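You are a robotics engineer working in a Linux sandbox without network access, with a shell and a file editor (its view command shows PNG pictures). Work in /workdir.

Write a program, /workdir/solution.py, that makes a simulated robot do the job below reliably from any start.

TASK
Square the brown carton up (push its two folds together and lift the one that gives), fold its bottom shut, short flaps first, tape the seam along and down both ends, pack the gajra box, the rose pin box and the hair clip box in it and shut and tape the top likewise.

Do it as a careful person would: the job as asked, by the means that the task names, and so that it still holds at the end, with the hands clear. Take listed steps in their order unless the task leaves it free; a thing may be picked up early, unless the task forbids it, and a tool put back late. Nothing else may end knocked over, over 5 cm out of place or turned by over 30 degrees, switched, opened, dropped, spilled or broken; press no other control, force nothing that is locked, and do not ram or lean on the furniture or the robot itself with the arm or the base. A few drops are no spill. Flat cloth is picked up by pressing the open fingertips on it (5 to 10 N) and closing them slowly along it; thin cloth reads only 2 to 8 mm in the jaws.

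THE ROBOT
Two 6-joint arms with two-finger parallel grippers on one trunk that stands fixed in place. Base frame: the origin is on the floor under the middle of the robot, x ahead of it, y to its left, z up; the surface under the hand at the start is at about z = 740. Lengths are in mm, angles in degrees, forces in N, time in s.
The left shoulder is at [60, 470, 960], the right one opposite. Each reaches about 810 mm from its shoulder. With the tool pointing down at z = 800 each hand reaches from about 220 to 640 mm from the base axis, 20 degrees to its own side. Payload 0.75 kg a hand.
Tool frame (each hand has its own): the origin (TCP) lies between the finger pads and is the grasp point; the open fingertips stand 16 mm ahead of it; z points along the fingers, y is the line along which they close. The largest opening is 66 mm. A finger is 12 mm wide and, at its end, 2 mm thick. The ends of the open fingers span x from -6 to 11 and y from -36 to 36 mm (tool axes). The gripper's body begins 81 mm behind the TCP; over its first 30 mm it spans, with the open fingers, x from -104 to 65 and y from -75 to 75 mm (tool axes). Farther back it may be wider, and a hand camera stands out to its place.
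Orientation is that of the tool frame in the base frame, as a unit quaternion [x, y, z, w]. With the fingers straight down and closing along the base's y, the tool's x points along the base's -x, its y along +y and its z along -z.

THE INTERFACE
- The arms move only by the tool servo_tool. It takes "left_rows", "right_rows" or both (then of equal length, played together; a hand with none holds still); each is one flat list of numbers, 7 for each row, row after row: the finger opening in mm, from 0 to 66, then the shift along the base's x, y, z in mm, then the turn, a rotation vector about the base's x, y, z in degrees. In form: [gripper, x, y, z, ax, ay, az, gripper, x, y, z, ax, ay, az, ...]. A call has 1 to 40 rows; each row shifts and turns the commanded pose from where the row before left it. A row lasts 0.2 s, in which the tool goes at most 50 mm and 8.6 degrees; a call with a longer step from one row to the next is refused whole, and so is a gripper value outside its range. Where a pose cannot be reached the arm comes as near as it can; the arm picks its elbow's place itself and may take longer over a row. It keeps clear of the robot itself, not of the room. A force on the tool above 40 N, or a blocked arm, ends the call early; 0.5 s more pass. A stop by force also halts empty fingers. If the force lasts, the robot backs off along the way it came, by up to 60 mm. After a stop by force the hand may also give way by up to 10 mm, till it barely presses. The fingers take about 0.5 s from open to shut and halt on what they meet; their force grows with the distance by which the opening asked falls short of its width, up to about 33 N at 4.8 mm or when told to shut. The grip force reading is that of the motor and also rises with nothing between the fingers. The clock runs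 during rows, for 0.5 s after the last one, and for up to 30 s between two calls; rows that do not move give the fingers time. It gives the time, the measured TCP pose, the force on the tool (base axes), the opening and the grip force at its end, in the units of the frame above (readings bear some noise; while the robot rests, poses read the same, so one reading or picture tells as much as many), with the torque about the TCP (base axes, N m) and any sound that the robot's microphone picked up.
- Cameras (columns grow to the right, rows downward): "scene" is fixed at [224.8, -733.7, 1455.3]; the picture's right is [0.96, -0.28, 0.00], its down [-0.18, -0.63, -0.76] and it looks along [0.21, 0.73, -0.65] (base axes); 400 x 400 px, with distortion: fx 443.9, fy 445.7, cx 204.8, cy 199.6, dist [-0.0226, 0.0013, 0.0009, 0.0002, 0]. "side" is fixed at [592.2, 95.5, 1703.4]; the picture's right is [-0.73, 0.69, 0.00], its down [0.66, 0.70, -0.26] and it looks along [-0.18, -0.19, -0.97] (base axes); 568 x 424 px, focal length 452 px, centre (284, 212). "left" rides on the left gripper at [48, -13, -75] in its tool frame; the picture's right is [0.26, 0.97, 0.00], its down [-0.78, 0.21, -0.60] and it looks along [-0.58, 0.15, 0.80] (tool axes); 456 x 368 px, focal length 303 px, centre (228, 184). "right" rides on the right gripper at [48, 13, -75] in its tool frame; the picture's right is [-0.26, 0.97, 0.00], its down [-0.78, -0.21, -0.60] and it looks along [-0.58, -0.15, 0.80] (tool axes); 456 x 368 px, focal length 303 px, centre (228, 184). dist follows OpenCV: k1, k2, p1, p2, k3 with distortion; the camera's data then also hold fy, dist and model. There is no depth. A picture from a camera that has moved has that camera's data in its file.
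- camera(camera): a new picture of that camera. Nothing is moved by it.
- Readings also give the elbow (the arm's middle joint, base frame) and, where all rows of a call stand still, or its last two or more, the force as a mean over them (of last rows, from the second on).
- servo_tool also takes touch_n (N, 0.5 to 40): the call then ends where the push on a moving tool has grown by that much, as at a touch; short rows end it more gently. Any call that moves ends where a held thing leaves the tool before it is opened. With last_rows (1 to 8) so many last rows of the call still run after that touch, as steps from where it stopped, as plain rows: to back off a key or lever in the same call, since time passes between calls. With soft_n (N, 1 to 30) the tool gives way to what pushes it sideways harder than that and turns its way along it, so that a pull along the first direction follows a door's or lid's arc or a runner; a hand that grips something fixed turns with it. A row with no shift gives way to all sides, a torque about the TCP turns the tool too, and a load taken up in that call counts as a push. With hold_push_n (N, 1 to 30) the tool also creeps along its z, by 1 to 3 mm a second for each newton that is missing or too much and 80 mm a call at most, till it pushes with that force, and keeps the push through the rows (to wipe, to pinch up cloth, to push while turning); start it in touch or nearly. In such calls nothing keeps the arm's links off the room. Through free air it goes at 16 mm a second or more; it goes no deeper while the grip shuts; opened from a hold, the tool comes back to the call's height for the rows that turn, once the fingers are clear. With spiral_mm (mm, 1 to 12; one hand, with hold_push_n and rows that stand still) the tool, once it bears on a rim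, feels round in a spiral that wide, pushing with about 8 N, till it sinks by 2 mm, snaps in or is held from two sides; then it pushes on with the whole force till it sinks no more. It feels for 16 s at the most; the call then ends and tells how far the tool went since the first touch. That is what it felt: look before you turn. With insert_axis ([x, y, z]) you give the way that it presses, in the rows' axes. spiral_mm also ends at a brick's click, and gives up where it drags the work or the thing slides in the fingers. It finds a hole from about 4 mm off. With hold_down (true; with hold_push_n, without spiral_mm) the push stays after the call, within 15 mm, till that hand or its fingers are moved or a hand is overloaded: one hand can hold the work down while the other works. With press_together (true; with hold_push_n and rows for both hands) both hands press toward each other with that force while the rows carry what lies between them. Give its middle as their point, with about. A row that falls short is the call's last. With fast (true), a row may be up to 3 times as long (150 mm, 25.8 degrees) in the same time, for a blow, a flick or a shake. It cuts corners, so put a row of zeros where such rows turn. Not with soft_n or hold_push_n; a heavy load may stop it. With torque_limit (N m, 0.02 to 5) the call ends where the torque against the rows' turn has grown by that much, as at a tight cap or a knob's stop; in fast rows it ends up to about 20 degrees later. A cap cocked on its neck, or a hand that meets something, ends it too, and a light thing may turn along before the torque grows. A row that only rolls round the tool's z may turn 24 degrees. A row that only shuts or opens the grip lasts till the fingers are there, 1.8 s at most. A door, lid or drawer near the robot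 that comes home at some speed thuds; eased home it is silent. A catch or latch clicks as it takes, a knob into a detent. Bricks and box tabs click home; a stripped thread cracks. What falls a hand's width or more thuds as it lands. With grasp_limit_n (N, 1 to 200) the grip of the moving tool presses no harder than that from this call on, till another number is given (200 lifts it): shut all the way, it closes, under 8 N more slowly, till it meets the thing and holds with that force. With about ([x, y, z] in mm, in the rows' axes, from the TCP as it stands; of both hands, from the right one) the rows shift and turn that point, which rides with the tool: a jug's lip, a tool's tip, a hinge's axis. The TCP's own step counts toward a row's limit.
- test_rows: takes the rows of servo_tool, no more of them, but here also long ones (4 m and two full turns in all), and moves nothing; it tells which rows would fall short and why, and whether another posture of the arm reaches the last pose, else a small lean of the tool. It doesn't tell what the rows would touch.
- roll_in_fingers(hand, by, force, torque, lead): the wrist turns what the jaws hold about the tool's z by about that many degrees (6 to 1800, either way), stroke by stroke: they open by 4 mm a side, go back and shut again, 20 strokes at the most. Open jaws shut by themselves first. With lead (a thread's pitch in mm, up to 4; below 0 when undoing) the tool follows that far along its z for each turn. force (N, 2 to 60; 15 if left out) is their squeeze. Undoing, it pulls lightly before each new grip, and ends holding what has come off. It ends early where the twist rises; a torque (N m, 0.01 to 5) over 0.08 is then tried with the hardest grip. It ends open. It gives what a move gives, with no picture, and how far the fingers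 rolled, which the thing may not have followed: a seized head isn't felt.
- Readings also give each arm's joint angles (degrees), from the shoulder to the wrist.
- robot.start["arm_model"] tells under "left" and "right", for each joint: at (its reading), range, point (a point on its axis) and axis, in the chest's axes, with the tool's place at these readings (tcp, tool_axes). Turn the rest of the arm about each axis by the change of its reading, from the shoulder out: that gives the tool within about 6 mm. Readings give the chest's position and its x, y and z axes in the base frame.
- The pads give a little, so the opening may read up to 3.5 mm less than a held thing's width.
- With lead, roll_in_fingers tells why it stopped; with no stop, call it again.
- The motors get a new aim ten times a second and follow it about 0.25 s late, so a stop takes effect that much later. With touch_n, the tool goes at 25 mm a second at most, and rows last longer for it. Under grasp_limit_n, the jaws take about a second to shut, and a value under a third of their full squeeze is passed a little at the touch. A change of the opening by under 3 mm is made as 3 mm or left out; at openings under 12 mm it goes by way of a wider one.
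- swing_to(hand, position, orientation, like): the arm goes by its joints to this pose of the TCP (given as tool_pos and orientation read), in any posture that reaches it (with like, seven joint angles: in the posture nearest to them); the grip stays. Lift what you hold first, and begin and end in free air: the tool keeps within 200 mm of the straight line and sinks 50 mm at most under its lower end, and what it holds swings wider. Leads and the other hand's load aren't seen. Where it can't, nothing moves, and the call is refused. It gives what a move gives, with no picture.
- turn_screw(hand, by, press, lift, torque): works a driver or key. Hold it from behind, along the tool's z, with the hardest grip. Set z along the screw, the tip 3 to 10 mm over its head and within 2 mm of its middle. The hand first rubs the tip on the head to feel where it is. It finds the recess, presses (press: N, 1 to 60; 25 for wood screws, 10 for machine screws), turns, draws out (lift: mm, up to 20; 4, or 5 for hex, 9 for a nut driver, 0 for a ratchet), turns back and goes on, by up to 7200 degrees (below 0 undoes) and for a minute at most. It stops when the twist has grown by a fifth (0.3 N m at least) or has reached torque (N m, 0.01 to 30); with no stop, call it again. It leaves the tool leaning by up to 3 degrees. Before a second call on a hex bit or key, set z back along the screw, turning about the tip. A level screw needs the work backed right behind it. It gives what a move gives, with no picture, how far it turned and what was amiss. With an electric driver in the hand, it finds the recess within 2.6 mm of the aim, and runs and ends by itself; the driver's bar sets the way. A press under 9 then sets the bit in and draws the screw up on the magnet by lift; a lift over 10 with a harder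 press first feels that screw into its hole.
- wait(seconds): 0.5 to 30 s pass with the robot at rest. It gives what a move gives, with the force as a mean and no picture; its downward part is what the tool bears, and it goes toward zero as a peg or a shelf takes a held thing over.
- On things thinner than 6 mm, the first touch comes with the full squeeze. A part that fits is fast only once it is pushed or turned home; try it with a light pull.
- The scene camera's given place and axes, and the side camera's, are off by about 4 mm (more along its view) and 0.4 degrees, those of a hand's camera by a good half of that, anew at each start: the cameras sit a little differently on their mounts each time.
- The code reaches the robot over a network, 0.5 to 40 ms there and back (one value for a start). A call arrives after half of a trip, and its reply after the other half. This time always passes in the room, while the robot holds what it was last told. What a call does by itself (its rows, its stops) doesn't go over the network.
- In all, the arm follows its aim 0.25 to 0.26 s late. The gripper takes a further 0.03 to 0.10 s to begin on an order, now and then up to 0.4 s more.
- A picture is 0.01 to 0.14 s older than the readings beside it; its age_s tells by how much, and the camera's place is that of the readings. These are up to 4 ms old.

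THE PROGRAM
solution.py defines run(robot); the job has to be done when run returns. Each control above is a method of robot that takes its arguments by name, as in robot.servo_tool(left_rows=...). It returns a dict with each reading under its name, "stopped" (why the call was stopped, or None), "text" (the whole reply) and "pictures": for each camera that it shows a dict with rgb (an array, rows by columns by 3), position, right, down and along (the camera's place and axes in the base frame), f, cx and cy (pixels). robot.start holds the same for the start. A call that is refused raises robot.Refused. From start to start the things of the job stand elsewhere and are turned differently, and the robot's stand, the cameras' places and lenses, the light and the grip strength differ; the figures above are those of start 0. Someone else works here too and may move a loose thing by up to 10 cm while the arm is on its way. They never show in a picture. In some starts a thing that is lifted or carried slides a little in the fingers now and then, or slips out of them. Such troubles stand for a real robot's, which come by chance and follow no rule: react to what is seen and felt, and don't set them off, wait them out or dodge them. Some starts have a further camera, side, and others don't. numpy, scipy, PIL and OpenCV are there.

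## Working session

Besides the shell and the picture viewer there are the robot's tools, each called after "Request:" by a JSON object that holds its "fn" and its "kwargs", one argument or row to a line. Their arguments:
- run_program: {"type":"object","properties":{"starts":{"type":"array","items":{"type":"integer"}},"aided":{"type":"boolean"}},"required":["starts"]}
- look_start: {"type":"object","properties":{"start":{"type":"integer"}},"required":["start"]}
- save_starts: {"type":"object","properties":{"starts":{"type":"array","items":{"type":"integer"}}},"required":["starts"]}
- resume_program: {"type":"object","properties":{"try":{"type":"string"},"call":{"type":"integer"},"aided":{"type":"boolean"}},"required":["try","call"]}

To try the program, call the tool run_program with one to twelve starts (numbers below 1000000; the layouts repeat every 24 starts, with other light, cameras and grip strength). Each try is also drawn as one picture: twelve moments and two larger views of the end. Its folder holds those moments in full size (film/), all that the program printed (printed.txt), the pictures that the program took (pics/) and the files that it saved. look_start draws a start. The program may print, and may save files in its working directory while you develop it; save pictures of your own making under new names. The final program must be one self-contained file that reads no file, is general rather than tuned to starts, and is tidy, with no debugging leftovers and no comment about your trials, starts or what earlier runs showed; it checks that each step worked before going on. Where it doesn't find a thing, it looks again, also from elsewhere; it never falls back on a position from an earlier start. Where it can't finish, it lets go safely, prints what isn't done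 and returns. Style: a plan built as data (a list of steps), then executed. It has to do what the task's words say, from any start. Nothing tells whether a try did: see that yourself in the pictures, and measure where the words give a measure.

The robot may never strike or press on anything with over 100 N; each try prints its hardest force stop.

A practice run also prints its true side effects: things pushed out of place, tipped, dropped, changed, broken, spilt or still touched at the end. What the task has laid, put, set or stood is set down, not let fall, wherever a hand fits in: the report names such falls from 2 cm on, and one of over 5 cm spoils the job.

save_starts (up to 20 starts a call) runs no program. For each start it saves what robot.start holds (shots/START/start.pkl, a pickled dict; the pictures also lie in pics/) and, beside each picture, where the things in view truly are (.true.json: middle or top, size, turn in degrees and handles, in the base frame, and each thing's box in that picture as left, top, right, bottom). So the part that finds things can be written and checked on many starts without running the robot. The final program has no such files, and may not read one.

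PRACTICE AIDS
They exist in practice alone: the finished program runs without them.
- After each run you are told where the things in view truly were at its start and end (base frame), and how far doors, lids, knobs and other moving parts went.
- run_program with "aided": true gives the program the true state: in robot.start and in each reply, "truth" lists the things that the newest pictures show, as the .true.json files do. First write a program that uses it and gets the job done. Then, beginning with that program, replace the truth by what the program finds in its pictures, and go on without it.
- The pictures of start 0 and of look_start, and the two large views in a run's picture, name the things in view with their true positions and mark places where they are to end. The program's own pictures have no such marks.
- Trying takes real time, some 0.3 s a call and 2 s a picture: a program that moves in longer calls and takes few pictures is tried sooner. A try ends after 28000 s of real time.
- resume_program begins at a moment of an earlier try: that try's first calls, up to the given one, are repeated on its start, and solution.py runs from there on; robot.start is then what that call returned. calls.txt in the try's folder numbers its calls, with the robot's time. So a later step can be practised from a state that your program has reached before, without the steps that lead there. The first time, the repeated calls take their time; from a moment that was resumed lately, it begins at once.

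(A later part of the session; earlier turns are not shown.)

Request:
{"fn": "run_program", "kwargs": {
  "starts": [14,6,16,18,19,20],
  "aided": true
}}

```text
start 14: the program ran to its end; ended at 243 s after 92 calls; force stops 0; side effects: none; picture: runs/106_start14/film.png
truly, at the start (base frame, mm): brown carton middle [397.0, -129.0, 742.0], turned -90.0 degrees; gajra box middle [297.0, 59.0, 758.0], turned 108.0 degrees; brown carton inside top [358.0, -129.0, 813.0], turned -90.0 degrees; rose pin box middle [520.0, 185.0, 755.0], turned 10.0 degrees; hair clip box middle [429.0, 52.0, 757.0], turned -49.0 degrees; brown carton left bottom flap middle [320.0, -99.0, 748.0], turned to 0.0 degrees (shut 90.0, open 0.0); brown carton front bottom flap middle [316.0, -129.0, 742.0], turned to 0.0 degrees (shut 90.0, open 0.0); brown carton left wall middle [397.0, -99.0, 748.0], turned to 2.0 degrees (shut 90.0, open 0.0); brown carton back bottom flap middle [315.0, -269.0, 751.0], turned to 0.0 degrees (shut 90.0, open 0.0); brown carton back wall middle [396.0, -269.0, 751.0], turned to 178.0 degrees (shut 90.0, open 0.0); brown carton right bottom flap middle [319.0, -299.0, 744.0], turned to -0.0 degrees (shut 90.0, open 0.0); brown carton left top flap middle [475.0, -100.0, 748.0], turned to 0.0 degrees (shut 90.0, open 0.0); brown carton right wall middle [396.0, -300.0, 744.0], turned to 2.0 degrees (shut 90.0, open 0.0); brown carton front top flap middle [478.0, -130.0, 742.0], turned to 0.0 degrees (shut 90.0, open 0.0); brown carton back top flap middle [478.0, -270.0, 751.0], turned to 0.0 degrees (shut 90.0, open 0.0); carton leaflet middle [630.0, -96.0, 873.0], turned -85.0 degrees
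truly, at the end (base frame, mm): brown carton middle [386.0, -86.0, 742.0], turned -83.0 degrees; gajra box middle [272.0, 191.0, 758.0], turned -179.0 degrees; rose pin box middle [520.0, 185.0, 755.0], turned 10.0 degrees; hair clip box middle [401.0, 193.0, 757.0], turned 0.0 degrees; red tape gun middle [416.0, -469.0, 769.0], turned 14.0 degrees; brown carton right bottom flap middle [325.0, -232.0, 803.0], turned to -0.0 degrees (shut 90.0, open 0.0); brown carton back bottom flap middle [314.0, -168.0, 865.0], turned to 0.0 degrees (shut 90.0, open 0.0); brown carton right wall middle [402.0, -223.0, 803.0], turned to 58.9 degrees (shut 90.0, open 0.0); brown carton back wall middle [394.0, -158.0, 865.0], turned to 121.1 degrees (shut 90.0, open 0.0); silk kerchief middle [413.0, -691.0, 765.0], its own corners [[305.0, -710.0, 804.0], [325.0, -595.0, 740.0], [553.0, -729.0, 741.0], [463.0, -815.0, 776.0]], 27% lying open; brown carton right top flap middle [479.0, -214.0, 803.0], turned to -0.0 degrees (shut 90.0, open 0.0); brown carton back top flap middle [475.0, -148.0, 865.0], turned to 0.0 degrees (shut 90.0, open 0.0)
truly, parts that move: brown carton left bottom flap turns from 90 (shut) to 0 (open) degrees: 0 at the start, 0 to 0.3 on the way, 0.3 at the end; brown carton front bottom flap turns from 90 (shut) to 0 (open) degrees: 0 at the start, 0 to 0.4 on the way, 0.4 at the end; brown carton left wall turns from 90 (shut) to 0 (open) degrees: 2 at the start, 2 to 112.6 on the way, 58.9 at the end; brown carton back bottom flap turns from 90 (shut) to 0 (open) degrees: 0 at the start, 0 to 0 on the way, 0 at the end; brown carton back wall turns from 90 (shut) to 0 (open) degrees: 178 at the start, 67.4 to 178 on the way, 121.1 at the end; brown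 carton right bottom flap turns from 90 (shut) to 0 (open) degrees: -0 at the start, -0 to -0 on the way, -0 at the end; brown carton left top flap turns from 90 (shut) to 0 (open) degrees: 0 at the start, 0 to 0 on the way, 0 at the end; brown carton right wall turns from 90 (shut) to 0 (open) degrees: 2 at the start, 2 to 112.6 on the way, 58.9 at the end

start 6: the program ran to its end; ended at 262 s after 99 calls; force stops 0; side effects: none; picture: runs/106_start6/film.png
truly, at the start (base frame, mm): gajra box middle [390.0, 175.0, 758.0], turned 152.0 degrees; brown carton inside top [332.0, -82.0, 813.0], turned -60.0 degrees; rose pin box middle [699.0, 173.0, 755.0], turned -49.0 degrees; hair clip box middle [523.0, 91.0, 757.0], turned 48.0 degrees; brown carton left bottom flap middle [284.0, -75.0, 748.0], turned to 0.0 degrees (shut 90.0, open 0.0); brown carton front bottom flap middle [296.0, -103.0, 742.0], turned to 0.0 degrees (shut 90.0, open 0.0); brown carton left wall middle [351.0, -36.0, 748.0], turned to 2.0 degrees (shut 90.0, open 0.0); brown carton back bottom flap middle [366.0, -224.0, 751.0], turned to 0.0 degrees (shut 90.0, open 0.0); brown carton back wall middle [437.0, -183.0, 751.0], turned to 178.0 degrees (shut 90.0, open 0.0); brown carton left top flap middle [418.0, 3.0, 748.0], turned to 0.0 degrees (shut 90.0, open 0.0); brown carton front top flap middle [436.0, -21.0, 742.0], turned to 0.0 degrees (shut 90.0, open 0.0); brown carton right bottom flap middle [385.0, -248.0, 744.0], turned to -0.0 degrees (shut 90.0, open 0.0); brown carton right wall middle [452.0, -209.0, 744.0], turned to 2.0 degrees (shut 90.0, open 0.0); brown carton back top flap middle [507.0, -142.0, 751.0], turned to 0.0 degrees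 (shut 90.0, open 0.0); brown carton right top flap middle [519.0, -170.0, 744.0], turned to -0.0 degrees (shut 90.0, open 0.0); red tape gun middle [441.0, -393.0, 769.0], turned -1.0 degrees
truly, at the end (base frame, mm): gajra box middle [324.0, 241.0, 758.0], turned -179.0 degrees; brown carton inside top [373.0, -53.0, 813.0], turned -83.0 degrees; rose pin box middle [699.0, 173.0, 755.0], turned -49.0 degrees; hair clip box middle [443.0, 243.0, 757.0], turned 0.0 degrees; silk kerchief middle [463.0, -641.0, 765.0], its own corners [[355.0, -660.0, 804.0], [375.0, -545.0, 740.0], [603.0, -679.0, 741.0], [513.0, -765.0, 776.0]], 27% lying open; red tape gun middle [438.0, -407.0, 769.0], turned -4.0 degrees
truly, parts that move: brown carton left bottom flap turns from 90 (shut) to 0 (open) degrees: 0 at the start, 0 to 0 on the way, 0 at the end; brown carton front bottom flap turns from 90 (shut) to 0 (open) degrees: 0 at the start, 0 to 0.1 on the way, 0.1 at the end; brown carton left wall turns from 90 (shut) to 0 (open) degrees: 2 at the start, 2 to 97.6 on the way, 47.5 at the end; brown carton back bottom flap turns from 90 (shut) to 0 (open) degrees: 0 at the start, 0 to 0 on the way, 0 at the end; brown carton back wall turns from 90 (shut) to 0 (open) degrees: 178 at the start, 82.4 to 178 on the way, 132.5 at the end; brown carton left top flap turns from 90 (shut) to 0 (open) degrees: 0 at the start, 0 to 0 on the way, 0 at the end; brown carton front top flap turns from 90 (shut) to 0 (open) degrees: 0 at the start, 0 to 0.4 on the way, 0.4 at the end; brown carton right bottom flap turns from 90 (shut) to 0 (open) degrees: -0 at the start, -0 to -0 on the way, -0 at the end

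start 16: the program ran to its end; ended at 247 s after 97 calls; force stops 0; side effects: none; picture: runs/106_start16/film.png
truly, at the start (base frame, mm): brown carton middle [371.0, -51.0, 742.0], turned -93.0 degrees; gajra box middle [387.0, 113.0, 758.0], turned -167.0 degrees; brown carton inside top [332.0, -49.0, 813.0], turned -93.0 degrees; rose pin box middle [387.0, 213.0, 755.0], turned -17.0 degrees; hair clip box middle [512.0, 115.0, 757.0], turned 71.0 degrees; brown carton left bottom flap middle [295.0, -17.0, 748.0], turned to 0.0 degrees (shut 90.0, open 0.0); brown carton front bottom flap middle [290.0, -47.0, 742.0], turned to 0.0 degrees (shut 90.0, open 0.0); brown carton left wall middle [373.0, -21.0, 748.0], turned to 2.0 degrees (shut 90.0, open 0.0); brown carton back bottom flap middle [284.0, -187.0, 751.0], turned to 0.0 degrees (shut 90.0, open 0.0); brown carton back wall middle [365.0, -191.0, 751.0], turned to 178.0 degrees (shut 90.0, open 0.0); brown carton left top flap middle [450.0, -25.0, 748.0], turned to 0.0 degrees (shut 90.0, open 0.0); brown carton front top flap middle [452.0, -55.0, 742.0], turned to 0.0 degrees (shut 90.0, open 0.0); brown carton back top flap middle [446.0, -195.0, 751.0], turned to 0.0 degrees (shut 90.0, open 0.0)
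truly, at the end (base frame, mm): brown carton middle [417.0, -66.0, 742.0], turned -87.0 degrees; gajra box middle [417.0, 239.0, 758.0], turned 180.0 degrees; rose pin box middle [275.0, 238.0, 755.0], turned 0.0 degrees; hair clip box middle [512.0, 115.0, 757.0], turned 71.0 degrees; brown carton back bottom flap middle [339.0, -139.0, 867.0], turned to 0.0 degrees (shut 90.0, open 0.0); brown carton right bottom flap middle [346.0, -206.0, 804.0], turned to -0.0 degrees (shut 90.0, open 0.0); red tape gun middle [415.0, -416.0, 769.0], turned 12.0 degrees; brown carton back wall middle [420.0, -135.0, 867.0], turned to 119.5 degrees (shut 90.0, open 0.0); brown carton right wall middle [423.0, -202.0, 804.0], turned to 60.5 degrees (shut 90.0, open 0.0); brown carton right top flap middle [501.0, -198.0, 804.0], turned to 0.0 degrees (shut 90.0, open 0.0); brown carton back top flap middle [501.0, -131.0, 867.0], turned to 0.0 degrees (shut 90.0, open 0.0); silk kerchief middle [413.0, -641.0, 765.0], its own corners [[305.0, -660.0, 804.0], [325.0, -545.0, 740.0], [553.0, -679.0, 741.0], [463.0, -765.0, 776.0]], 27% lying open; brown carton front bottom flap middle [336.0, -70.0, 742.0], turned to 0.1 degrees (shut 90.0, open 0.0)
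truly, parts that move: brown carton left bottom flap turns from 90 (shut) to 0 (open) degrees: 0 at the start, 0 to 0 on the way, 0 at the end; brown carton front bottom flap turns from 90 (shut) to 0 (open) degrees: 0 at the start, 0 to 0.1 on the way, 0.1 at the end; brown carton left wall turns from 90 (shut) to 0 (open) degrees: 2 at the start, 2 to 113.6 on the way, 60.5 at the end; brown carton back bottom flap turns from 90 (shut) to 0 (open) degrees: 0 at the start, 0 to 0 on the way, 0 at the end; brown carton back wall turns from 90 (shut) to 0 (open) degrees: 178 at the start, 66.4 to 178 on the way, 119.5 at the end; brown carton left top flap turns from 90 (shut) to 0 (open) degrees: 0 at the start, 0 to 0 on the way, 0 at the end; brown carton front top flap turns from 90 (shut) to 0 (open) degrees: 0 at the start, 0 to 0.7 on the way, 0.7 at the end; brown carton back top flap turns from 90 (shut) to 0 (open) degrees: 0 at the start, 0 to 0 on the way, 0 at the end

start 18: the program ran to its end; ended at 257 s after 101 calls; force stops 0; side effects: none; picture: runs/106_start18/film.png
truly, at the start (base frame, mm): brown carton middle [454.0, -62.0, 742.0], turned -114.0 degrees; gajra box middle [373.0, 154.0, 758.0], turned -72.0 degrees; brown carton inside top [418.0, -46.0, 813.0], turned -114.0 degrees; rose pin box middle [463.0, 136.0, 755.0], turned -87.0 degrees; hair clip box middle [629.0, 153.0, 757.0], turned -4.0 degrees; brown carton back wall middle [397.0, -191.0, 751.0], turned to 178.0 degrees (shut 90.0, open 0.0); brown carton back bottom flap middle [323.0, -158.0, 751.0], turned to 0.0 degrees (shut 90.0, open 0.0); brown carton right wall middle [385.0, -218.0, 744.0], turned to 2.0 degrees (shut 90.0, open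 0.0); brown carton right bottom flap middle [314.0, -187.0, 744.0], turned to -0.0 degrees (shut 90.0, open 0.0); brown carton back top flap middle [472.0, -223.0, 751.0], turned to 0.0 degrees (shut 90.0, open 0.0); brown carton right top flap middle [456.0, -249.0, 744.0], turned to -0.0 degrees (shut 90.0, open 0.0); brown carton front bottom flap middle [379.0, -30.0, 742.0], turned to 0.0 degrees (shut 90.0, open 0.0); brown carton left wall middle [466.0, -35.0, 748.0], turned to 2.0 degrees (shut 90.0, open 0.0); brown carton left bottom flap middle [395.0, -4.0, 748.0], turned to 0.0 degrees (shut 90.0, open 0.0); brown carton front top flap middle [528.0, -95.0, 742.0], turned to 0.0 degrees (shut 90.0, open 0.0); brown carton left top flap middle [537.0, -66.0, 748.0], turned to 0.0 degrees (shut 90.0, open 0.0)
truly, at the end (base frame, mm): brown carton middle [412.0, -102.0, 742.0], turned -84.0 degrees; gajra box middle [320.0, 189.0, 758.0], turned 1.0 degrees; brown carton inside top [373.0, -106.0, 813.0], turned -84.0 degrees; rose pin box middle [454.0, 189.0, 755.0], turned -180.0 degrees; hair clip box middle [629.0, 153.0, 757.0], turned -4.0 degrees; brown carton back bottom flap middle [341.0, -202.0, 851.0], turned to 0.0 degrees (shut 90.0, open 0.0); brown carton right bottom flap middle [350.0, -256.0, 795.0], turned to -0.0 degrees (shut 90.0, open 0.0); brown carton back wall middle [422.0, -194.0, 851.0], turned to 131.4 degrees (shut 90.0, open 0.0); brown carton right wall middle [427.0, -249.0, 795.0], turned to 48.6 degrees (shut 90.0, open 0.0); brown carton back top flap middle [503.0, -185.0, 851.0], turned to 0.0 degrees (shut 90.0, open 0.0); brown carton right top flap middle [504.0, -240.0, 795.0], turned to -0.0 degrees (shut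 90.0, open 0.0); red tape gun middle [524.0, -487.0, 769.0], turned -4.0 degrees; brown carton front bottom flap middle [331.0, -110.0, 742.0], turned to 0.2 degrees (shut 90.0, open 0.0); brown carton left bottom flap middle [329.0, -55.0, 797.0], turned to 0.4 degrees (shut 90.0, open 0.0); brown carton left wall middle [406.0, -47.0, 797.0], turned to 48.6 degrees (shut 90.0, open 0.0)
truly, parts that move: brown carton back wall turns from 90 (shut) to 0 (open) degrees: 178 at the start, 80.8 to 178 on the way, 131.4 at the end; brown carton back bottom flap turns from 90 (shut) to 0 (open) degrees: 0 at the start, 0 to 0 on the way, 0 at the end; brown carton right wall turns from 90 (shut) to 0 (open) degrees: 2 at the start, 2 to 99.2 on the way, 48.6 at the end; brown carton right bottom flap turns from 90 (shut) to 0 (open) degrees: -0 at the start, -0 to -0 on the way, -0 at the end; brown carton back top flap turns from 90 (shut) to 0 (open) degrees: 0 at the start, 0 to 0 on the way, 0 at the end; brown carton right top flap turns from 90 (shut) to 0 (open) degrees: -0 at the start, -0 to -0 on the way, -0 at the end; brown carton front bottom flap turns from 90 (shut) to 0 (open) degrees: 0 at the start, 0 to 0.2 on the way, 0.2 at the end; brown carton left wall turns from 90 (shut) to 0 (open) degrees: 2 at the start, 2 to 99.2 on the way, 48.6 at the end

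start 19: the program ran to its end; ended at 267 s after 98 calls; force stops 0; side effects: none; picture: runs/106_start19/film.png
truly, at the start (base frame, mm): brown carton middle [354.0, -72.0, 742.0], turned -73.0 degrees; gajra box middle [352.0, 137.0, 758.0], turned 131.0 degrees; brown carton inside top [316.0, -83.0, 813.0], turned -73.0 degrees; rose pin box middle [525.0, 14.0, 755.0], turned 72.0 degrees; hair clip box middle [478.0, 164.0, 757.0], turned -63.0 degrees; brown carton back wall middle [395.0, -206.0, 751.0], turned to 178.0 degrees (shut 90.0, open 0.0); brown carton back bottom flap middle [317.0, -229.0, 751.0], turned to 0.0 degrees (shut 90.0, open 0.0); brown carton right wall middle [404.0, -235.0, 744.0], turned to 2.0 degrees (shut 90.0, open 0.0); brown carton right bottom flap middle [329.0, -257.0, 744.0], turned to -0.0 degrees (shut 90.0, open 0.0); brown carton back top flap middle [473.0, -182.0, 751.0], turned to 0.0 degrees (shut 90.0, open 0.0); brown carton right top flap middle [478.0, -212.0, 744.0], turned to -0.0 degrees (shut 90.0, open 0.0); brown carton front bottom flap middle [276.0, -95.0, 742.0], turned to 0.0 degrees (shut 90.0, open 0.0); brown carton left wall middle [346.0, -43.0, 748.0], turned to 2.0 degrees (shut 90.0, open 0.0); brown carton left top flap middle [420.0, -21.0, 748.0], turned to 0.0 degrees (shut 90.0, open 0.0); brown carton left bottom flap middle [272.0, -65.0, 748.0], turned to 0.0 degrees (shut 90.0, open 0.0); brown carton front top flap middle [432.0, -48.0, 742.0], turned to 0.0 degrees (shut 90.0, open 0.0)
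truly, at the end (base frame, mm): gajra box middle [327.0, 241.0, 758.0], turned -179.0 degrees; brown carton inside top [369.0, -61.0, 813.0], turned -84.0 degrees; rose pin box middle [561.0, 243.0, 755.0], turned 179.0 degrees; hair clip box middle [478.0, 164.0, 757.0], turned -63.0 degrees; silk kerchief middle [463.0, -641.0, 765.0], its own corners [[355.0, -660.0, 804.0], [375.0, -545.0, 740.0], [603.0, -679.0, 741.0], [513.0, -765.0, 776.0]], 27% lying open
truly, parts that move: brown carton back wall turns from 90 (shut) to 0 (open) degrees: 178 at the start, 81.4 to 178 on the way, 132.1 at the end; brown carton back bottom flap turns from 90 (shut) to 0 (open) degrees: 0 at the start, 0 to 0 on the way, 0 at the end; brown carton right wall turns from 90 (shut) to 0 (open) degrees: 2 at the start, 2 to 98.6 on the way, 47.9 at the end; brown carton right bottom flap turns from 90 (shut) to 0 (open) degrees: -0 at the start, -0 to -0 on the way, -0 at the end; brown carton back top flap turns from 90 (shut) to 0 (open) degrees: 0 at the start, 0 to 0 on the way, 0 at the end; brown carton right top flap turns from 90 (shut) to 0 (open) degrees: -0 at the start, -0 to -0 on the way, -0 at the end; brown carton front bottom flap turns from 90 (shut) to 0 (open) degrees: 0 at the start, 0 to 0.3 on the way, 0.3 at the end; brown carton left wall turns from 90 (shut) to 0 (open) degrees: 2 at the start, 2 to 98.6 on the way, 47.9 at the end

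start 20: the program ran to its end; ended at 252 s after 92 calls; force stops 0; side effects: none; picture: runs/106_start20/film.png
truly, at the start (base frame, mm): brown carton middle [441.0, -85.0, 742.0], turned -100.0 degrees; gajra box middle [375.0, 122.0, 758.0], turned -160.0 degrees; brown carton inside top [402.0, -78.0, 813.0], turned -100.0 degrees; rose pin box middle [509.0, 154.0, 755.0], turned 79.0 degrees; hair clip box middle [652.0, 188.0, 757.0], turned 35.0 degrees; brown carton left bottom flap middle [370.0, -42.0, 748.0], turned to 0.0 degrees (shut 90.0, open 0.0); brown carton front bottom flap middle [361.0, -71.0, 742.0], turned to 0.0 degrees (shut 90.0, open 0.0); brown carton back bottom flap middle [335.0, -208.0, 751.0], turned to 0.0 degrees (shut 90.0, open 0.0); brown carton left wall middle [446.0, -56.0, 748.0], turned to 2.0 degrees (shut 90.0, open 0.0); brown carton right bottom flap middle [334.0, -238.0, 744.0], turned to -0.0 degrees (shut 90.0, open 0.0); brown carton back wall middle [415.0, -223.0, 751.0], turned to 178.0 degrees (shut 90.0, open 0.0); brown carton right wall middle [410.0, -253.0, 744.0], turned to 2.0 degrees (shut 90.0, open 0.0); brown carton left top flap middle [523.0, -70.0, 748.0], turned to 0.0 degrees (shut 90.0, open 0.0); brown carton front top flap middle [521.0, -100.0, 742.0], turned to 0.0 degrees (shut 90.0, open 0.0); brown carton back top flap middle [495.0, -238.0, 751.0], turned to 0.0 degrees (shut 90.0, open 0.0)
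truly, at the end (base frame, mm): brown carton middle [407.0, -38.0, 742.0], turned -83.0 degrees; gajra box middle [320.0, 240.0, 758.0], turned 1.0 degrees; brown carton inside top [368.0, -43.0, 813.0], turned -83.0 degrees; rose pin box middle [509.0, 154.0, 755.0], turned 79.0 degrees; hair clip box middle [652.0, 188.0, 757.0], turned 35.0 degrees; silk kerchief middle [463.0, -641.0, 765.0], its own corners [[355.0, -660.0, 804.0], [375.0, -545.0, 740.0], [603.0, -679.0, 741.0], [513.0, -765.0, 776.0]], 27% lying open; red tape gun middle [441.0, -415.0, 769.0], turned 10.0 degrees
truly, parts that move: brown carton left bottom flap turns from 90 (shut) to 0 (open) degrees: 0 at the start, 0 to 0.4 on the way, 0.4 at the end; brown carton front bottom flap turns from 90 (shut) to 0 (open) degrees: 0 at the start, 0 to 0.1 on the way, 0.1 at the end; brown carton back bottom flap turns from 90 (shut) to 0 (open) degrees: 0 at the start, 0 to 0 on the way, 0 at the end; brown carton left wall turns from 90 (shut) to 0 (open) degrees: 2 at the start, 2 to 97.7 on the way, 47.4 at the end; brown carton right bottom flap turns from 90 (shut) to 0 (open) degrees: -0 at the start, -0 to -0 on the way, -0 at the end; brown carton back wall turns from 90 (shut) to 0 (open) degrees: 178 at the start, 82.3 to 178 on the way, 132.6 at the end; brown carton right wall turns from 90 (shut) to 0 (open) degrees: 2 at the start, 2 to 97.7 on the way, 47.4 at the end; brown carton left top flap turns from 90 (shut) to 0 (open) degrees: 0 at the start, 0 to 0 on the way, 0 at the end
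```

```bash
cd /workdir && sed -n 330,660p src/job.py
```

```text
                return
        raise Trouble("there is no room for the boxes")

    # ------------------------------------------------------------ squaring up

    def find_stance(self):
        """Sees whether trouble has left the empty carton flat, lying open or standing."""
        if not self.attempt:
            return
        guesses = [Carton(0, 0, yaw, "lying", shear) for yaw in (-115, -90, -65) for shear in (2, 50)]
        if self.carton.stance != "lying":
            guesses += [replace(self.carton, x=0, y=0, yaw=self.carton.yaw + turn) for turn in (0, 60, 120)]
        found = self.eyes.search(self.eyes.views(), guesses, CARTON_AREA, ("x", "y", "yaw", "shear"))
        if not found:
            raise Trouble("the carton is not to be seen")
        usual = -90 if found.stance == "lying" else -150
        self.carton = replace(found, yaw=usual + wrap(found.yaw - usual, 180), shear=found.shear if found.shear > 10 else 2)

    def slide_flat(self):
        """Drags the flat carton under both hands to where its folds can be reached."""
        goal = self.squeeze_spot()
        for attempt in range(4):
            carton = self.find_carton()
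            if carton.apart(goal) < 14 or carton.shear > 10:
                return
            paths = {}
            for hand, end in zip(HANDS, (-1, 1)):
                options = []
                for along, across, tilt, turn in product((110, 145), (0, -45, -85), (0, 15, 30, 42), (0, -30, 30)):
                    a, b = (c.at(along * end, across, TABLE + 8) for c in (carton, goal))
                    way = Way(a, leaning(rot(Z, turn) @ level(a - SHOULDER[hand]), tilt), 0, -Z * 9)
                    pull = way.push + unit(b - a + 1e-3) * 3
                    ways = [way.shifted(Z * 40, 0), way, way.shifted(0, 0, pull), way.shifted(b - a, 0, pull),
                            way.shifted(b - a, 0, way.push), way.shifted(b - a + Z * 40, 0)]
                    options.append((tilt / 10 + abs(turn) / 15 + along / 30 - across / 30, ways, ways))
                paths[hand] = self.pick(hand, options, "the flat carton", carton)
                self.go(hand, paths[hand][0])
            self.must(**{hand: touch_down(path[1]) + path[2:] for hand, path in paths.items()}, step=7)
            self.carton = goal
            self.rest()
        raise Trouble("the flat carton does not slide into place")

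    def squeeze_open(self):
        """Holds the left fold, pushes the right fold toward it and lifts it past square. The flat carton gives only
        when it is pushed right at its creases, so the height of the right one is measured from the table."""
        rig, carton = self.rig, self.carton
        if carton.is_open():
            return
        _, e, _, k = carton.frame()
        fold = carton.at(-(LENGTH + WIDTH * cos(carton.shear)) / 2, 0, TABLE + 3)
        lift = min((rot(k, -12) @ tool(-Z, e * roll) for roll in (1, -1)), key=lambda R: abs(joints("right", fold, R)[5]))
        finger = lift[:, 1] * np.sign(lift[:, 1] @ e) * 30

        def stop(angle, force, roll, pitch):
            R = rot(e, pitch) @ rot(k, np.interp(angle, (30, 100), (30, 42))) @ tool(-Z, -e * roll)
            return Way(fold + e * 2, R, 0, e * force - Z * 3)

        def lifter(angle, force, height=0):
            corner = fold + e * (LENGTH + 1 + WIDTH * cos(angle)) + Z * (WIDTH * sin(angle) + height)
            return Way(corner - finger, lift, 60, -unit(corner - fold) * force)

        def squeeze(*arc, rest=1):
            """Goes through angles and forces. Returns how far apart the two folds then are."""
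            arc = [(max(angle, carton.shear), force) for angle, force in arc]
            self.must(left=[stop(*step, roll, pitch) for step in arc], right=[lifter(*step, height) for step in arc],
                      step=4, rest=rest)
            return np.linalg.norm(rig.pose("right")[0] + unit(finger) * rig.width("right") / 2 - rig.pose("left")[0])

        def gives_way(crease):
            nonlocal height
            for gap in (16, 12, 8) + (5, 0) * 5:
                self.must(left=stop(0, 1, roll, pitch), right=lifter(2, 0, height).shifted(e * gap, 60, -e * 2 * (gap == 0)),
                          step=4, rest=1)
                miss = crease - rig.pose("right")[0][2]
                if gap == 0 and abs(miss) < 0.9:
                    break
                height += 0.8 * miss * (gap != 5)
            if squeeze((2, 3), (2, 6)) - squeeze((5, 9), *[(9, 13)] * 8, (26, 12), rest=3) > 4:
                return True
            squeeze((2, 6), (2, 0))

        roll, pitch = self.pick("left", [(abs(pitch) / 5, [stop(0, 0, roll, pitch).shifted(Z * z - e * 14) for z in (60, 5)],
                                         (roll, pitch)) for roll in (1, -1) for pitch in (0, 8, 16)], "the fold", carton)
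        first = {"left": stop(0, 0, roll, pitch).shifted(-e * 16, 0, -Z * 2),
                 "right": lifter(carton.shear - 2, 0).shifted(e * 22 - Z, 60, -Z * 3)}
        for hand in HANDS:
            self.go(hand, first[hand].shifted(Z * 50, first[hand].grip))
        self.confirm(carton)
        self.must(**{hand: touch_down(way) for hand, way in first.items()}, step=8, rest=1)
        height, table = 3 * (carton.shear < 10), rig.pose("right")[0][2]
        if carton.shear < 10 and not any(gives_way(table + crease) for crease in (8, 9.5, 6.5, 8.5)):
            raise Trouble("the flat carton does not give")
        squeeze((26, 11), (35, 10), (50, 7), (70, 5), (85, 4), (100, 4))
        rig.move(right=rig.goal["right"], rest=10)
        self.must(right=[lifter(85, 0, 3), lifter(70, 0, 3), lifter(70, 0, 8).shifted(e * 45), lifter(70, 0, 70).shifted(e * 50)],
                  left=[stop(100, 0, roll, pitch)] * 3 + [stop(60, 0, roll, pitch).shifted(Z * 60 - e * 50)], step=7)
        self.carton = replace(carton, shear=55)
        self.carton.x, self.carton.y, _ = fold + e * (100 + WIDTH / 2 * cos(55))
        self.rest()
        if not self.find_carton("shear").is_open():
            raise Trouble("the carton did not open")

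    def stand_up(self):
        """Pinches the upper wall through the open end and turns the carton up onto its top flaps."""
        carton, goal, options = self.carton, self.square_spot(), []
        if carton.stance != "lying":
            return
        hinge, axes = wall_frame(carton)
        e, _, k = axes.T
        for along, turn, roll in product((0, -25, -50), (0, -12, -24, 12), (1, -1)):
            R = tool(rot(Z, turn) @ -k, Z * roll)
            held = Way(hinge + e * along - k * 6 + Z * CARD / 2, R)
            ways = [Way(held.tip - R[:, 2] * back + Z * up, rot(np.cross(Z, R[:, 2]), tilt) @ R, 64)
                    for back, up, tilt in ((100, 6, 40), (62, 0, 31), (0, 0, 7))]
            pose = carried(held, (hinge, axes))
            middle, last = carton.frame()[0], goal.frame()[0]
            for f, height in ((0, 25), (0.2, 62), (0.45, 45), (0.75, 35), (1, 18), (1, 0)):
                A = slerp(axes, wall_frame(goal)[1], f)
                centre = middle + (last - middle) * min(1, f / 0.45) + Z * height
                ways.append(pose(centre + A @ axes.T @ (hinge - middle), A))
            options.append((abs(along) / 12 + abs(turn) / 6, ways, ways))
        ways = self.pick("right", options, "the carton's open end", carton)
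        self.go("right", ways[0])
        self.confirm(carton)
        self.must(right=ways[1:3], step=10, rest=1)
        self.pinch("right")
        self.carton = goal
        self.must(right=ways[3:], step=10, turn=4, rest=2)

    def bend_square(self):
        """While the right hand holds a long wall, the left one pushes the carton past square, so that it stays so."""
        if self.rig.width("right") > 12:
            if abs(self.carton.shear - 90) < 8:
                return
            self.carry(self.square_spot(), self.hold_right_flap(self.square_spot(), -6))
            self.rest("right")
            self.hold_right_flap(self.find_carton("shear"), -6)
        held = self.rig.goal["right"]
        for reach in (140, 146, 150, 150):
            carton = self.find_carton("shear")
            if carton.shear > 85:
                break
            hinge, axes = wall_frame(carton)
            e, n, _ = axes.T
            corner = (hinge - e * LENGTH / 2) * vec(1, 1, 0) + Z * 850
            options = []
            for turn, tilt, roll in product((0, -15, 15, -30), (58, 50, 66), (0, 180)):
                R, ways = leaning(rot(Z, turn) @ e, tilt) @ rot(Z, roll), []
                for angle in np.linspace(carton.shear, reach, 6):
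                    s = e * cos(angle) + n * sin(angle)
                    out = np.cross(Z, s)
                    ways.append(Way(corner - s * 110 + out * (CARD + 5), R, 0, -out * np.interp(angle, (70, 130), (3, 8))))
                ways = [ways[0].shifted(-e * 45, 0)] + ways
                options.append((abs(turn) / 10 + abs(tilt - 58) / 4, ways, ways))
            ways = self.pick("left", options, "the short wall", carton)
            self.go("left", ways[0])
            self.must(left=ways[1:], step=5, rest=20)
            self.must(left=[way.shifted(0) for way in ways[-2::-1]], step=10)
            self.must(right=[held.shifted(Z * 12)] * 5 + [held], step=4, rest=1)
            self.carton = replace(carton, shear=86)
            self.carton.x, self.carton.y, _ = hinge - (e * cos(86) + n * sin(86)) * WIDTH / 2
            self.rest("left")
        if abs(carton.shear - 90) > 12:
            raise Trouble("the carton does not stay square")
        self.carry(self.fold_spot(), held)
        self.rest("right")

    def carry(self, goal, held, lift=14):
        """Takes the pinched carton to a place, either way round, and lets go."""
        pose, options = carried(held, (self.carton.at(), rot(Z, self.carton.yaw))), []
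        for turn in wrap(goal.yaw - self.carton.yaw + vec(0, 180)):
            ways = [pose(self.carton.at() + (goal.at() - self.carton.at()) * f + Z * lift,
                         rot(Z, self.carton.yaw + turn * f)) for f in np.linspace(0, 1, 5)]
            ways.append(ways[-1].shifted(-Z * (lift + 1)))
            options.append((abs(turn) / 10, ways, ways))
        self.must(right=self.pick("right", options, "the carton's next place", self.carton), step=10, turn=4, rest=1)
        self.release("right", 45)
        self.back_off("right", 100)
        self.carton = replace(self.carton, x=goal.x, y=goal.y, yaw=goal.yaw)

    def hold_right_flap(self, goal, height):
        """Pinches the right long flap from above, down to this height over its crease, ready to carry it to a place."""
        carton, options = self.carton, []
        hinge, out = carton.hinge("right")
        for roll in (1, -1):
            way = Way(hinge + out * CARD / 2 + Z * height, tool(-Z, out * roll), 45)
            last = carried(way, (carton.at(), rot(Z, carton.yaw)))(goal.at(), rot(Z, goal.yaw))
            options.append((0, [way.shifted(Z * (92 - height), 45), way, last], way))
        way = self.pick("right", options, "the long flap", carton)
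        self.go("right", way.shifted(Z * (92 - height), 45))
        self.confirm(carton)
        self.must(right=way, step=12)
        self.pinch("right")
        return way

    def bring_to(self, goal):
        """Slides the standing carton to a place."""
        for attempt in range(3):
            if self.find_carton().apart(goal) < 25:
                return
            self.carry(goal, self.hold_right_flap(goal, 22), 4 if self.packed else 12)
            self.rest("right")
        raise Trouble("the carton does not get to its place")

    # ------------------------------------------------------------ the flaps

    def fold_short_flap(self, side):
        """Bends the flap in by its top, then opens the fingers so that the outer one presses it past flat."""
        self.bring_to(self.pack_spot() if self.packed else self.fold_spot())
        carton = self.carton
        hinge, out = carton.hinge(side)
        axis = np.cross(out, Z)

        def at(R, angle, radius, tilt, gap, opening=None):
            bent, tilted, share = rot(axis, angle), rot(axis, tilt), min(angle / 30, 1)
            tip = hinge - R[:, 0] * 22 + bent @ (Z * radius + out * CARD) - tilted @ out * gap / 2 - Z * 5 * share
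            return Way(tip, tilted @ R, gap if opening is None else opening, -Z * 4 * share)

        bending = [(angle, 42, angle, CARD, 0) for angle in (15, 30, 45, 55)]
        pressing = [(57, 42, 53, 14), (60, 42, 50, 18), (63, 42, 43, 26), (66, 41, 35, 34), (69, 40, 27, 46),
                    (90, 37, 22, 46), (100, 35, 10, 46), (110, 35, 0, 46), (120, 38, 0, 46), (132, 44, 0, 46)]
        leaving = [(90, 36, 0, 46), (50, 75, 0, 46), (20, 115, 0, 46)]
        rolls = [tool(-Z, out * roll) for roll in (1, -1)]
        R = self.pick("right", [(0, [at(R, *step) for step in bending + pressing + leaving], R) for R in rolls],
                      "a short flap", carton)
        start = at(R, 0, 42, 0, CARD, 55)
        self.go("right", start.shifted(Z * 50, 55))
        self.confirm(carton)
        self.must(right=start, step=12)
        self.pinch("right", surely=self.attempt < 2)
        self.rig.move(right=[at(R, *step) for step in bending], step=4, turn=4, rest=1)
        self.must(right=[at(R, *step) for step in pressing], step=4, turn=4, rest=15)
        self.must(right=[at(R, *step).shifted(0) for step in leaving], step=10)
        setattr(self.carton, side, 70)
        self.rest("right")

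    def shut_long_flaps(self):
        """The right hand holds the short flaps down while the left one bends its long flap over them. Then the right
        hand pushes the other one shut, and the left one ends up holding both."""
        rig, fresh = self.rig, self.carton.right < 25
        if fresh:
            self.bring_to(self.seam_spot())
        carton = self.carton if fresh else self.find_flaps()
        hinge, o = carton.hinge("left")
        t, middle = az(carton.yaw), carton.at(z=hinge[2])
        R = tool(-Z * cos(60) - t * sin(60), o)

        def side(angle, opening=0, back=0, force=3):
            bent, share = rot(np.cross(o, Z), angle), np.clip(angle / 30, 0, 1)
            tip = hinge + bent @ (t * 55 + Z * 32 + o * CARD / 2 - R[:, 2] * back) - Z * 3 * share
            return Way(tip, rot(np.cross(o, Z), max(angle, -12)) @ R, opening, -Z * force * share - o * max(force - 3, 0))

        def pusher(angle, force=0, off=0):
            normal = -o * cos(angle) + Z * sin(angle)
            tip = middle - o * WIDTH / 2 - t * 3 + (Z * cos(angle) + o * sin(angle)) * 50 + normal * (7 + off)
            return Way(tip, leaning(o, 35) @ HALF_TURN, 66, -normal * force)

        def straddle(height, across, force):
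            return Way(middle + t * 78 + Z * (4 + height) + o * across, leaning(-t, 28), 66, -Z * force)

        def bend_both():
            presser = Way(middle - o * 10 - Z * 20, leaning(o, 15) @ HALF_TURN, 66)
            above = presser.shifted(-presser.R[:, 2] * 105, 66)
            self.go("right", above)
            self.go("left", side(carton.left, 44, 68).shifted(Z * 35, 44))
            self.confirm(carton)
            self.must(left=side(carton.left, 44, 68), step=10)
            self.must(right=presser, left=side(carton.left, 44), step=10, rest=1)
            if abs(carton.left) > 15:
                self.must(left=[side(angle, 24) for angle in np.linspace(carton.left, 0, 5)], step=5, turn=4)
            self.pinch("left")
            carton.left = 15
            self.must(left=[side(angle) for angle in (0, 10, 20, 30, 40, 52)], step=5, turn=4, rest=1)
            self.must(right=[above, pusher(0, 0, 30).shifted(Z * 50), pusher(0, 0, 25)], step=15)
            self.must(right=[pusher(0), pusher(0, 6), pusher(20, 8), pusher(35, 9)],
                      left=[side(52), side(52, force=7), side(52, force=8)], step=6)
            carton.right = 45
            self.must(right=[pusher(45, 9), pusher(60, 10), pusher(78, 11), pusher(93, 12)],
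                      left=[side(38, force=force) for force in (8, 7, 5, 3)], step=6, turn=4, rest=2)
            self.must(left=[side(46), side(54)], step=5, turn=4, rest=8)
            rig.move(left=side(50, 22, force=0), rest=2)
            self.must(left=[side(48, 22, 70, 0).shifted(Z * up) for up in (6, 56)], step=14)

        if fresh:
            bend_both()
        else:
            self.go("right", pusher(93, 0, 75).shifted(-o * 12, 66))
            self.must(right=[pusher(93, 0, 30).shifted(-o * 12), pusher(93, 12)], step=6, rest=2)
            self.go("left", straddle(90, 50, 0))
        self.must(left=[straddle(90, 50, 0), straddle(58, 50, 0)], step=14)
        self.must(left=[straddle(54, 26, 2), straddle(43, 14, 4), straddle(32, 3, 6), straddle(17, -3, 9),
                        straddle(0, -2, 13), straddle(0, 0, 15)], step=6, rest=2)
        self.must(right=[pusher(93, 0, 40).shifted(-o * 20), pusher(93, 0, 90).shifted(-o * 130)], step=15)
        self.carton = replace(carton, near=90, far=90, left=90, right=90)
        self.rest("right")
        seen = self.find_flaps()
        if min(seen.left, seen.right) < 50:
            self.carton.right = 45
            raise Trouble("a long flap is still open")
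        self.carton = replace(seen, left=90, right=90)
        self.find_carton()

    # ------------------------------------------------------------ the tape

    def grip_gun(self):
        """Grips the handle from above, the hand's small camera toward the nose."""
        gun = self.find_gun()
        way = gun_grip(gun)
        self.go("right", way.shifted(Z * 70, 55))
        self.confirm(gun)
        self.must(right=touch_down(way), step=10)
        self.rig.grip("right", 0, 5)
        if not 14 < self.rig.width("right") < 28:
            raise Trouble("the fingers did not get the gun's handle")
        self.gun_home, self.held["right"] = self.gun_home or gun, (gun,)
        return way

    def take_gun(self):
        """Lifts the gun, turns it nose down and eases the grip for a moment, so that it hangs straight."""
        self.must(right=self.grip_gun().shifted(Z * 160, push=GUN_WEIGHT), step=12)
        self.glide("right", TURNING[:2], 0, GUN_WEIGHT)
        self.rig.swing("right", TURNING[2], GUN_WEIGHT)
        self.glide("right", TURNING[3:], 0, GUN_WEIGHT)
        for squeeze in (12, 200):
            self.must(right=self.rig.goal["right"], rest=5, options={"grasp_limit_n": squeeze})
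        if self.rig.width("right") < 12:
            raise Trouble("the gun has slipped out")

    def put_gun(self):
        way = gun_grip(self.gun_home)
        above = way.shifted(Z * 160)
```

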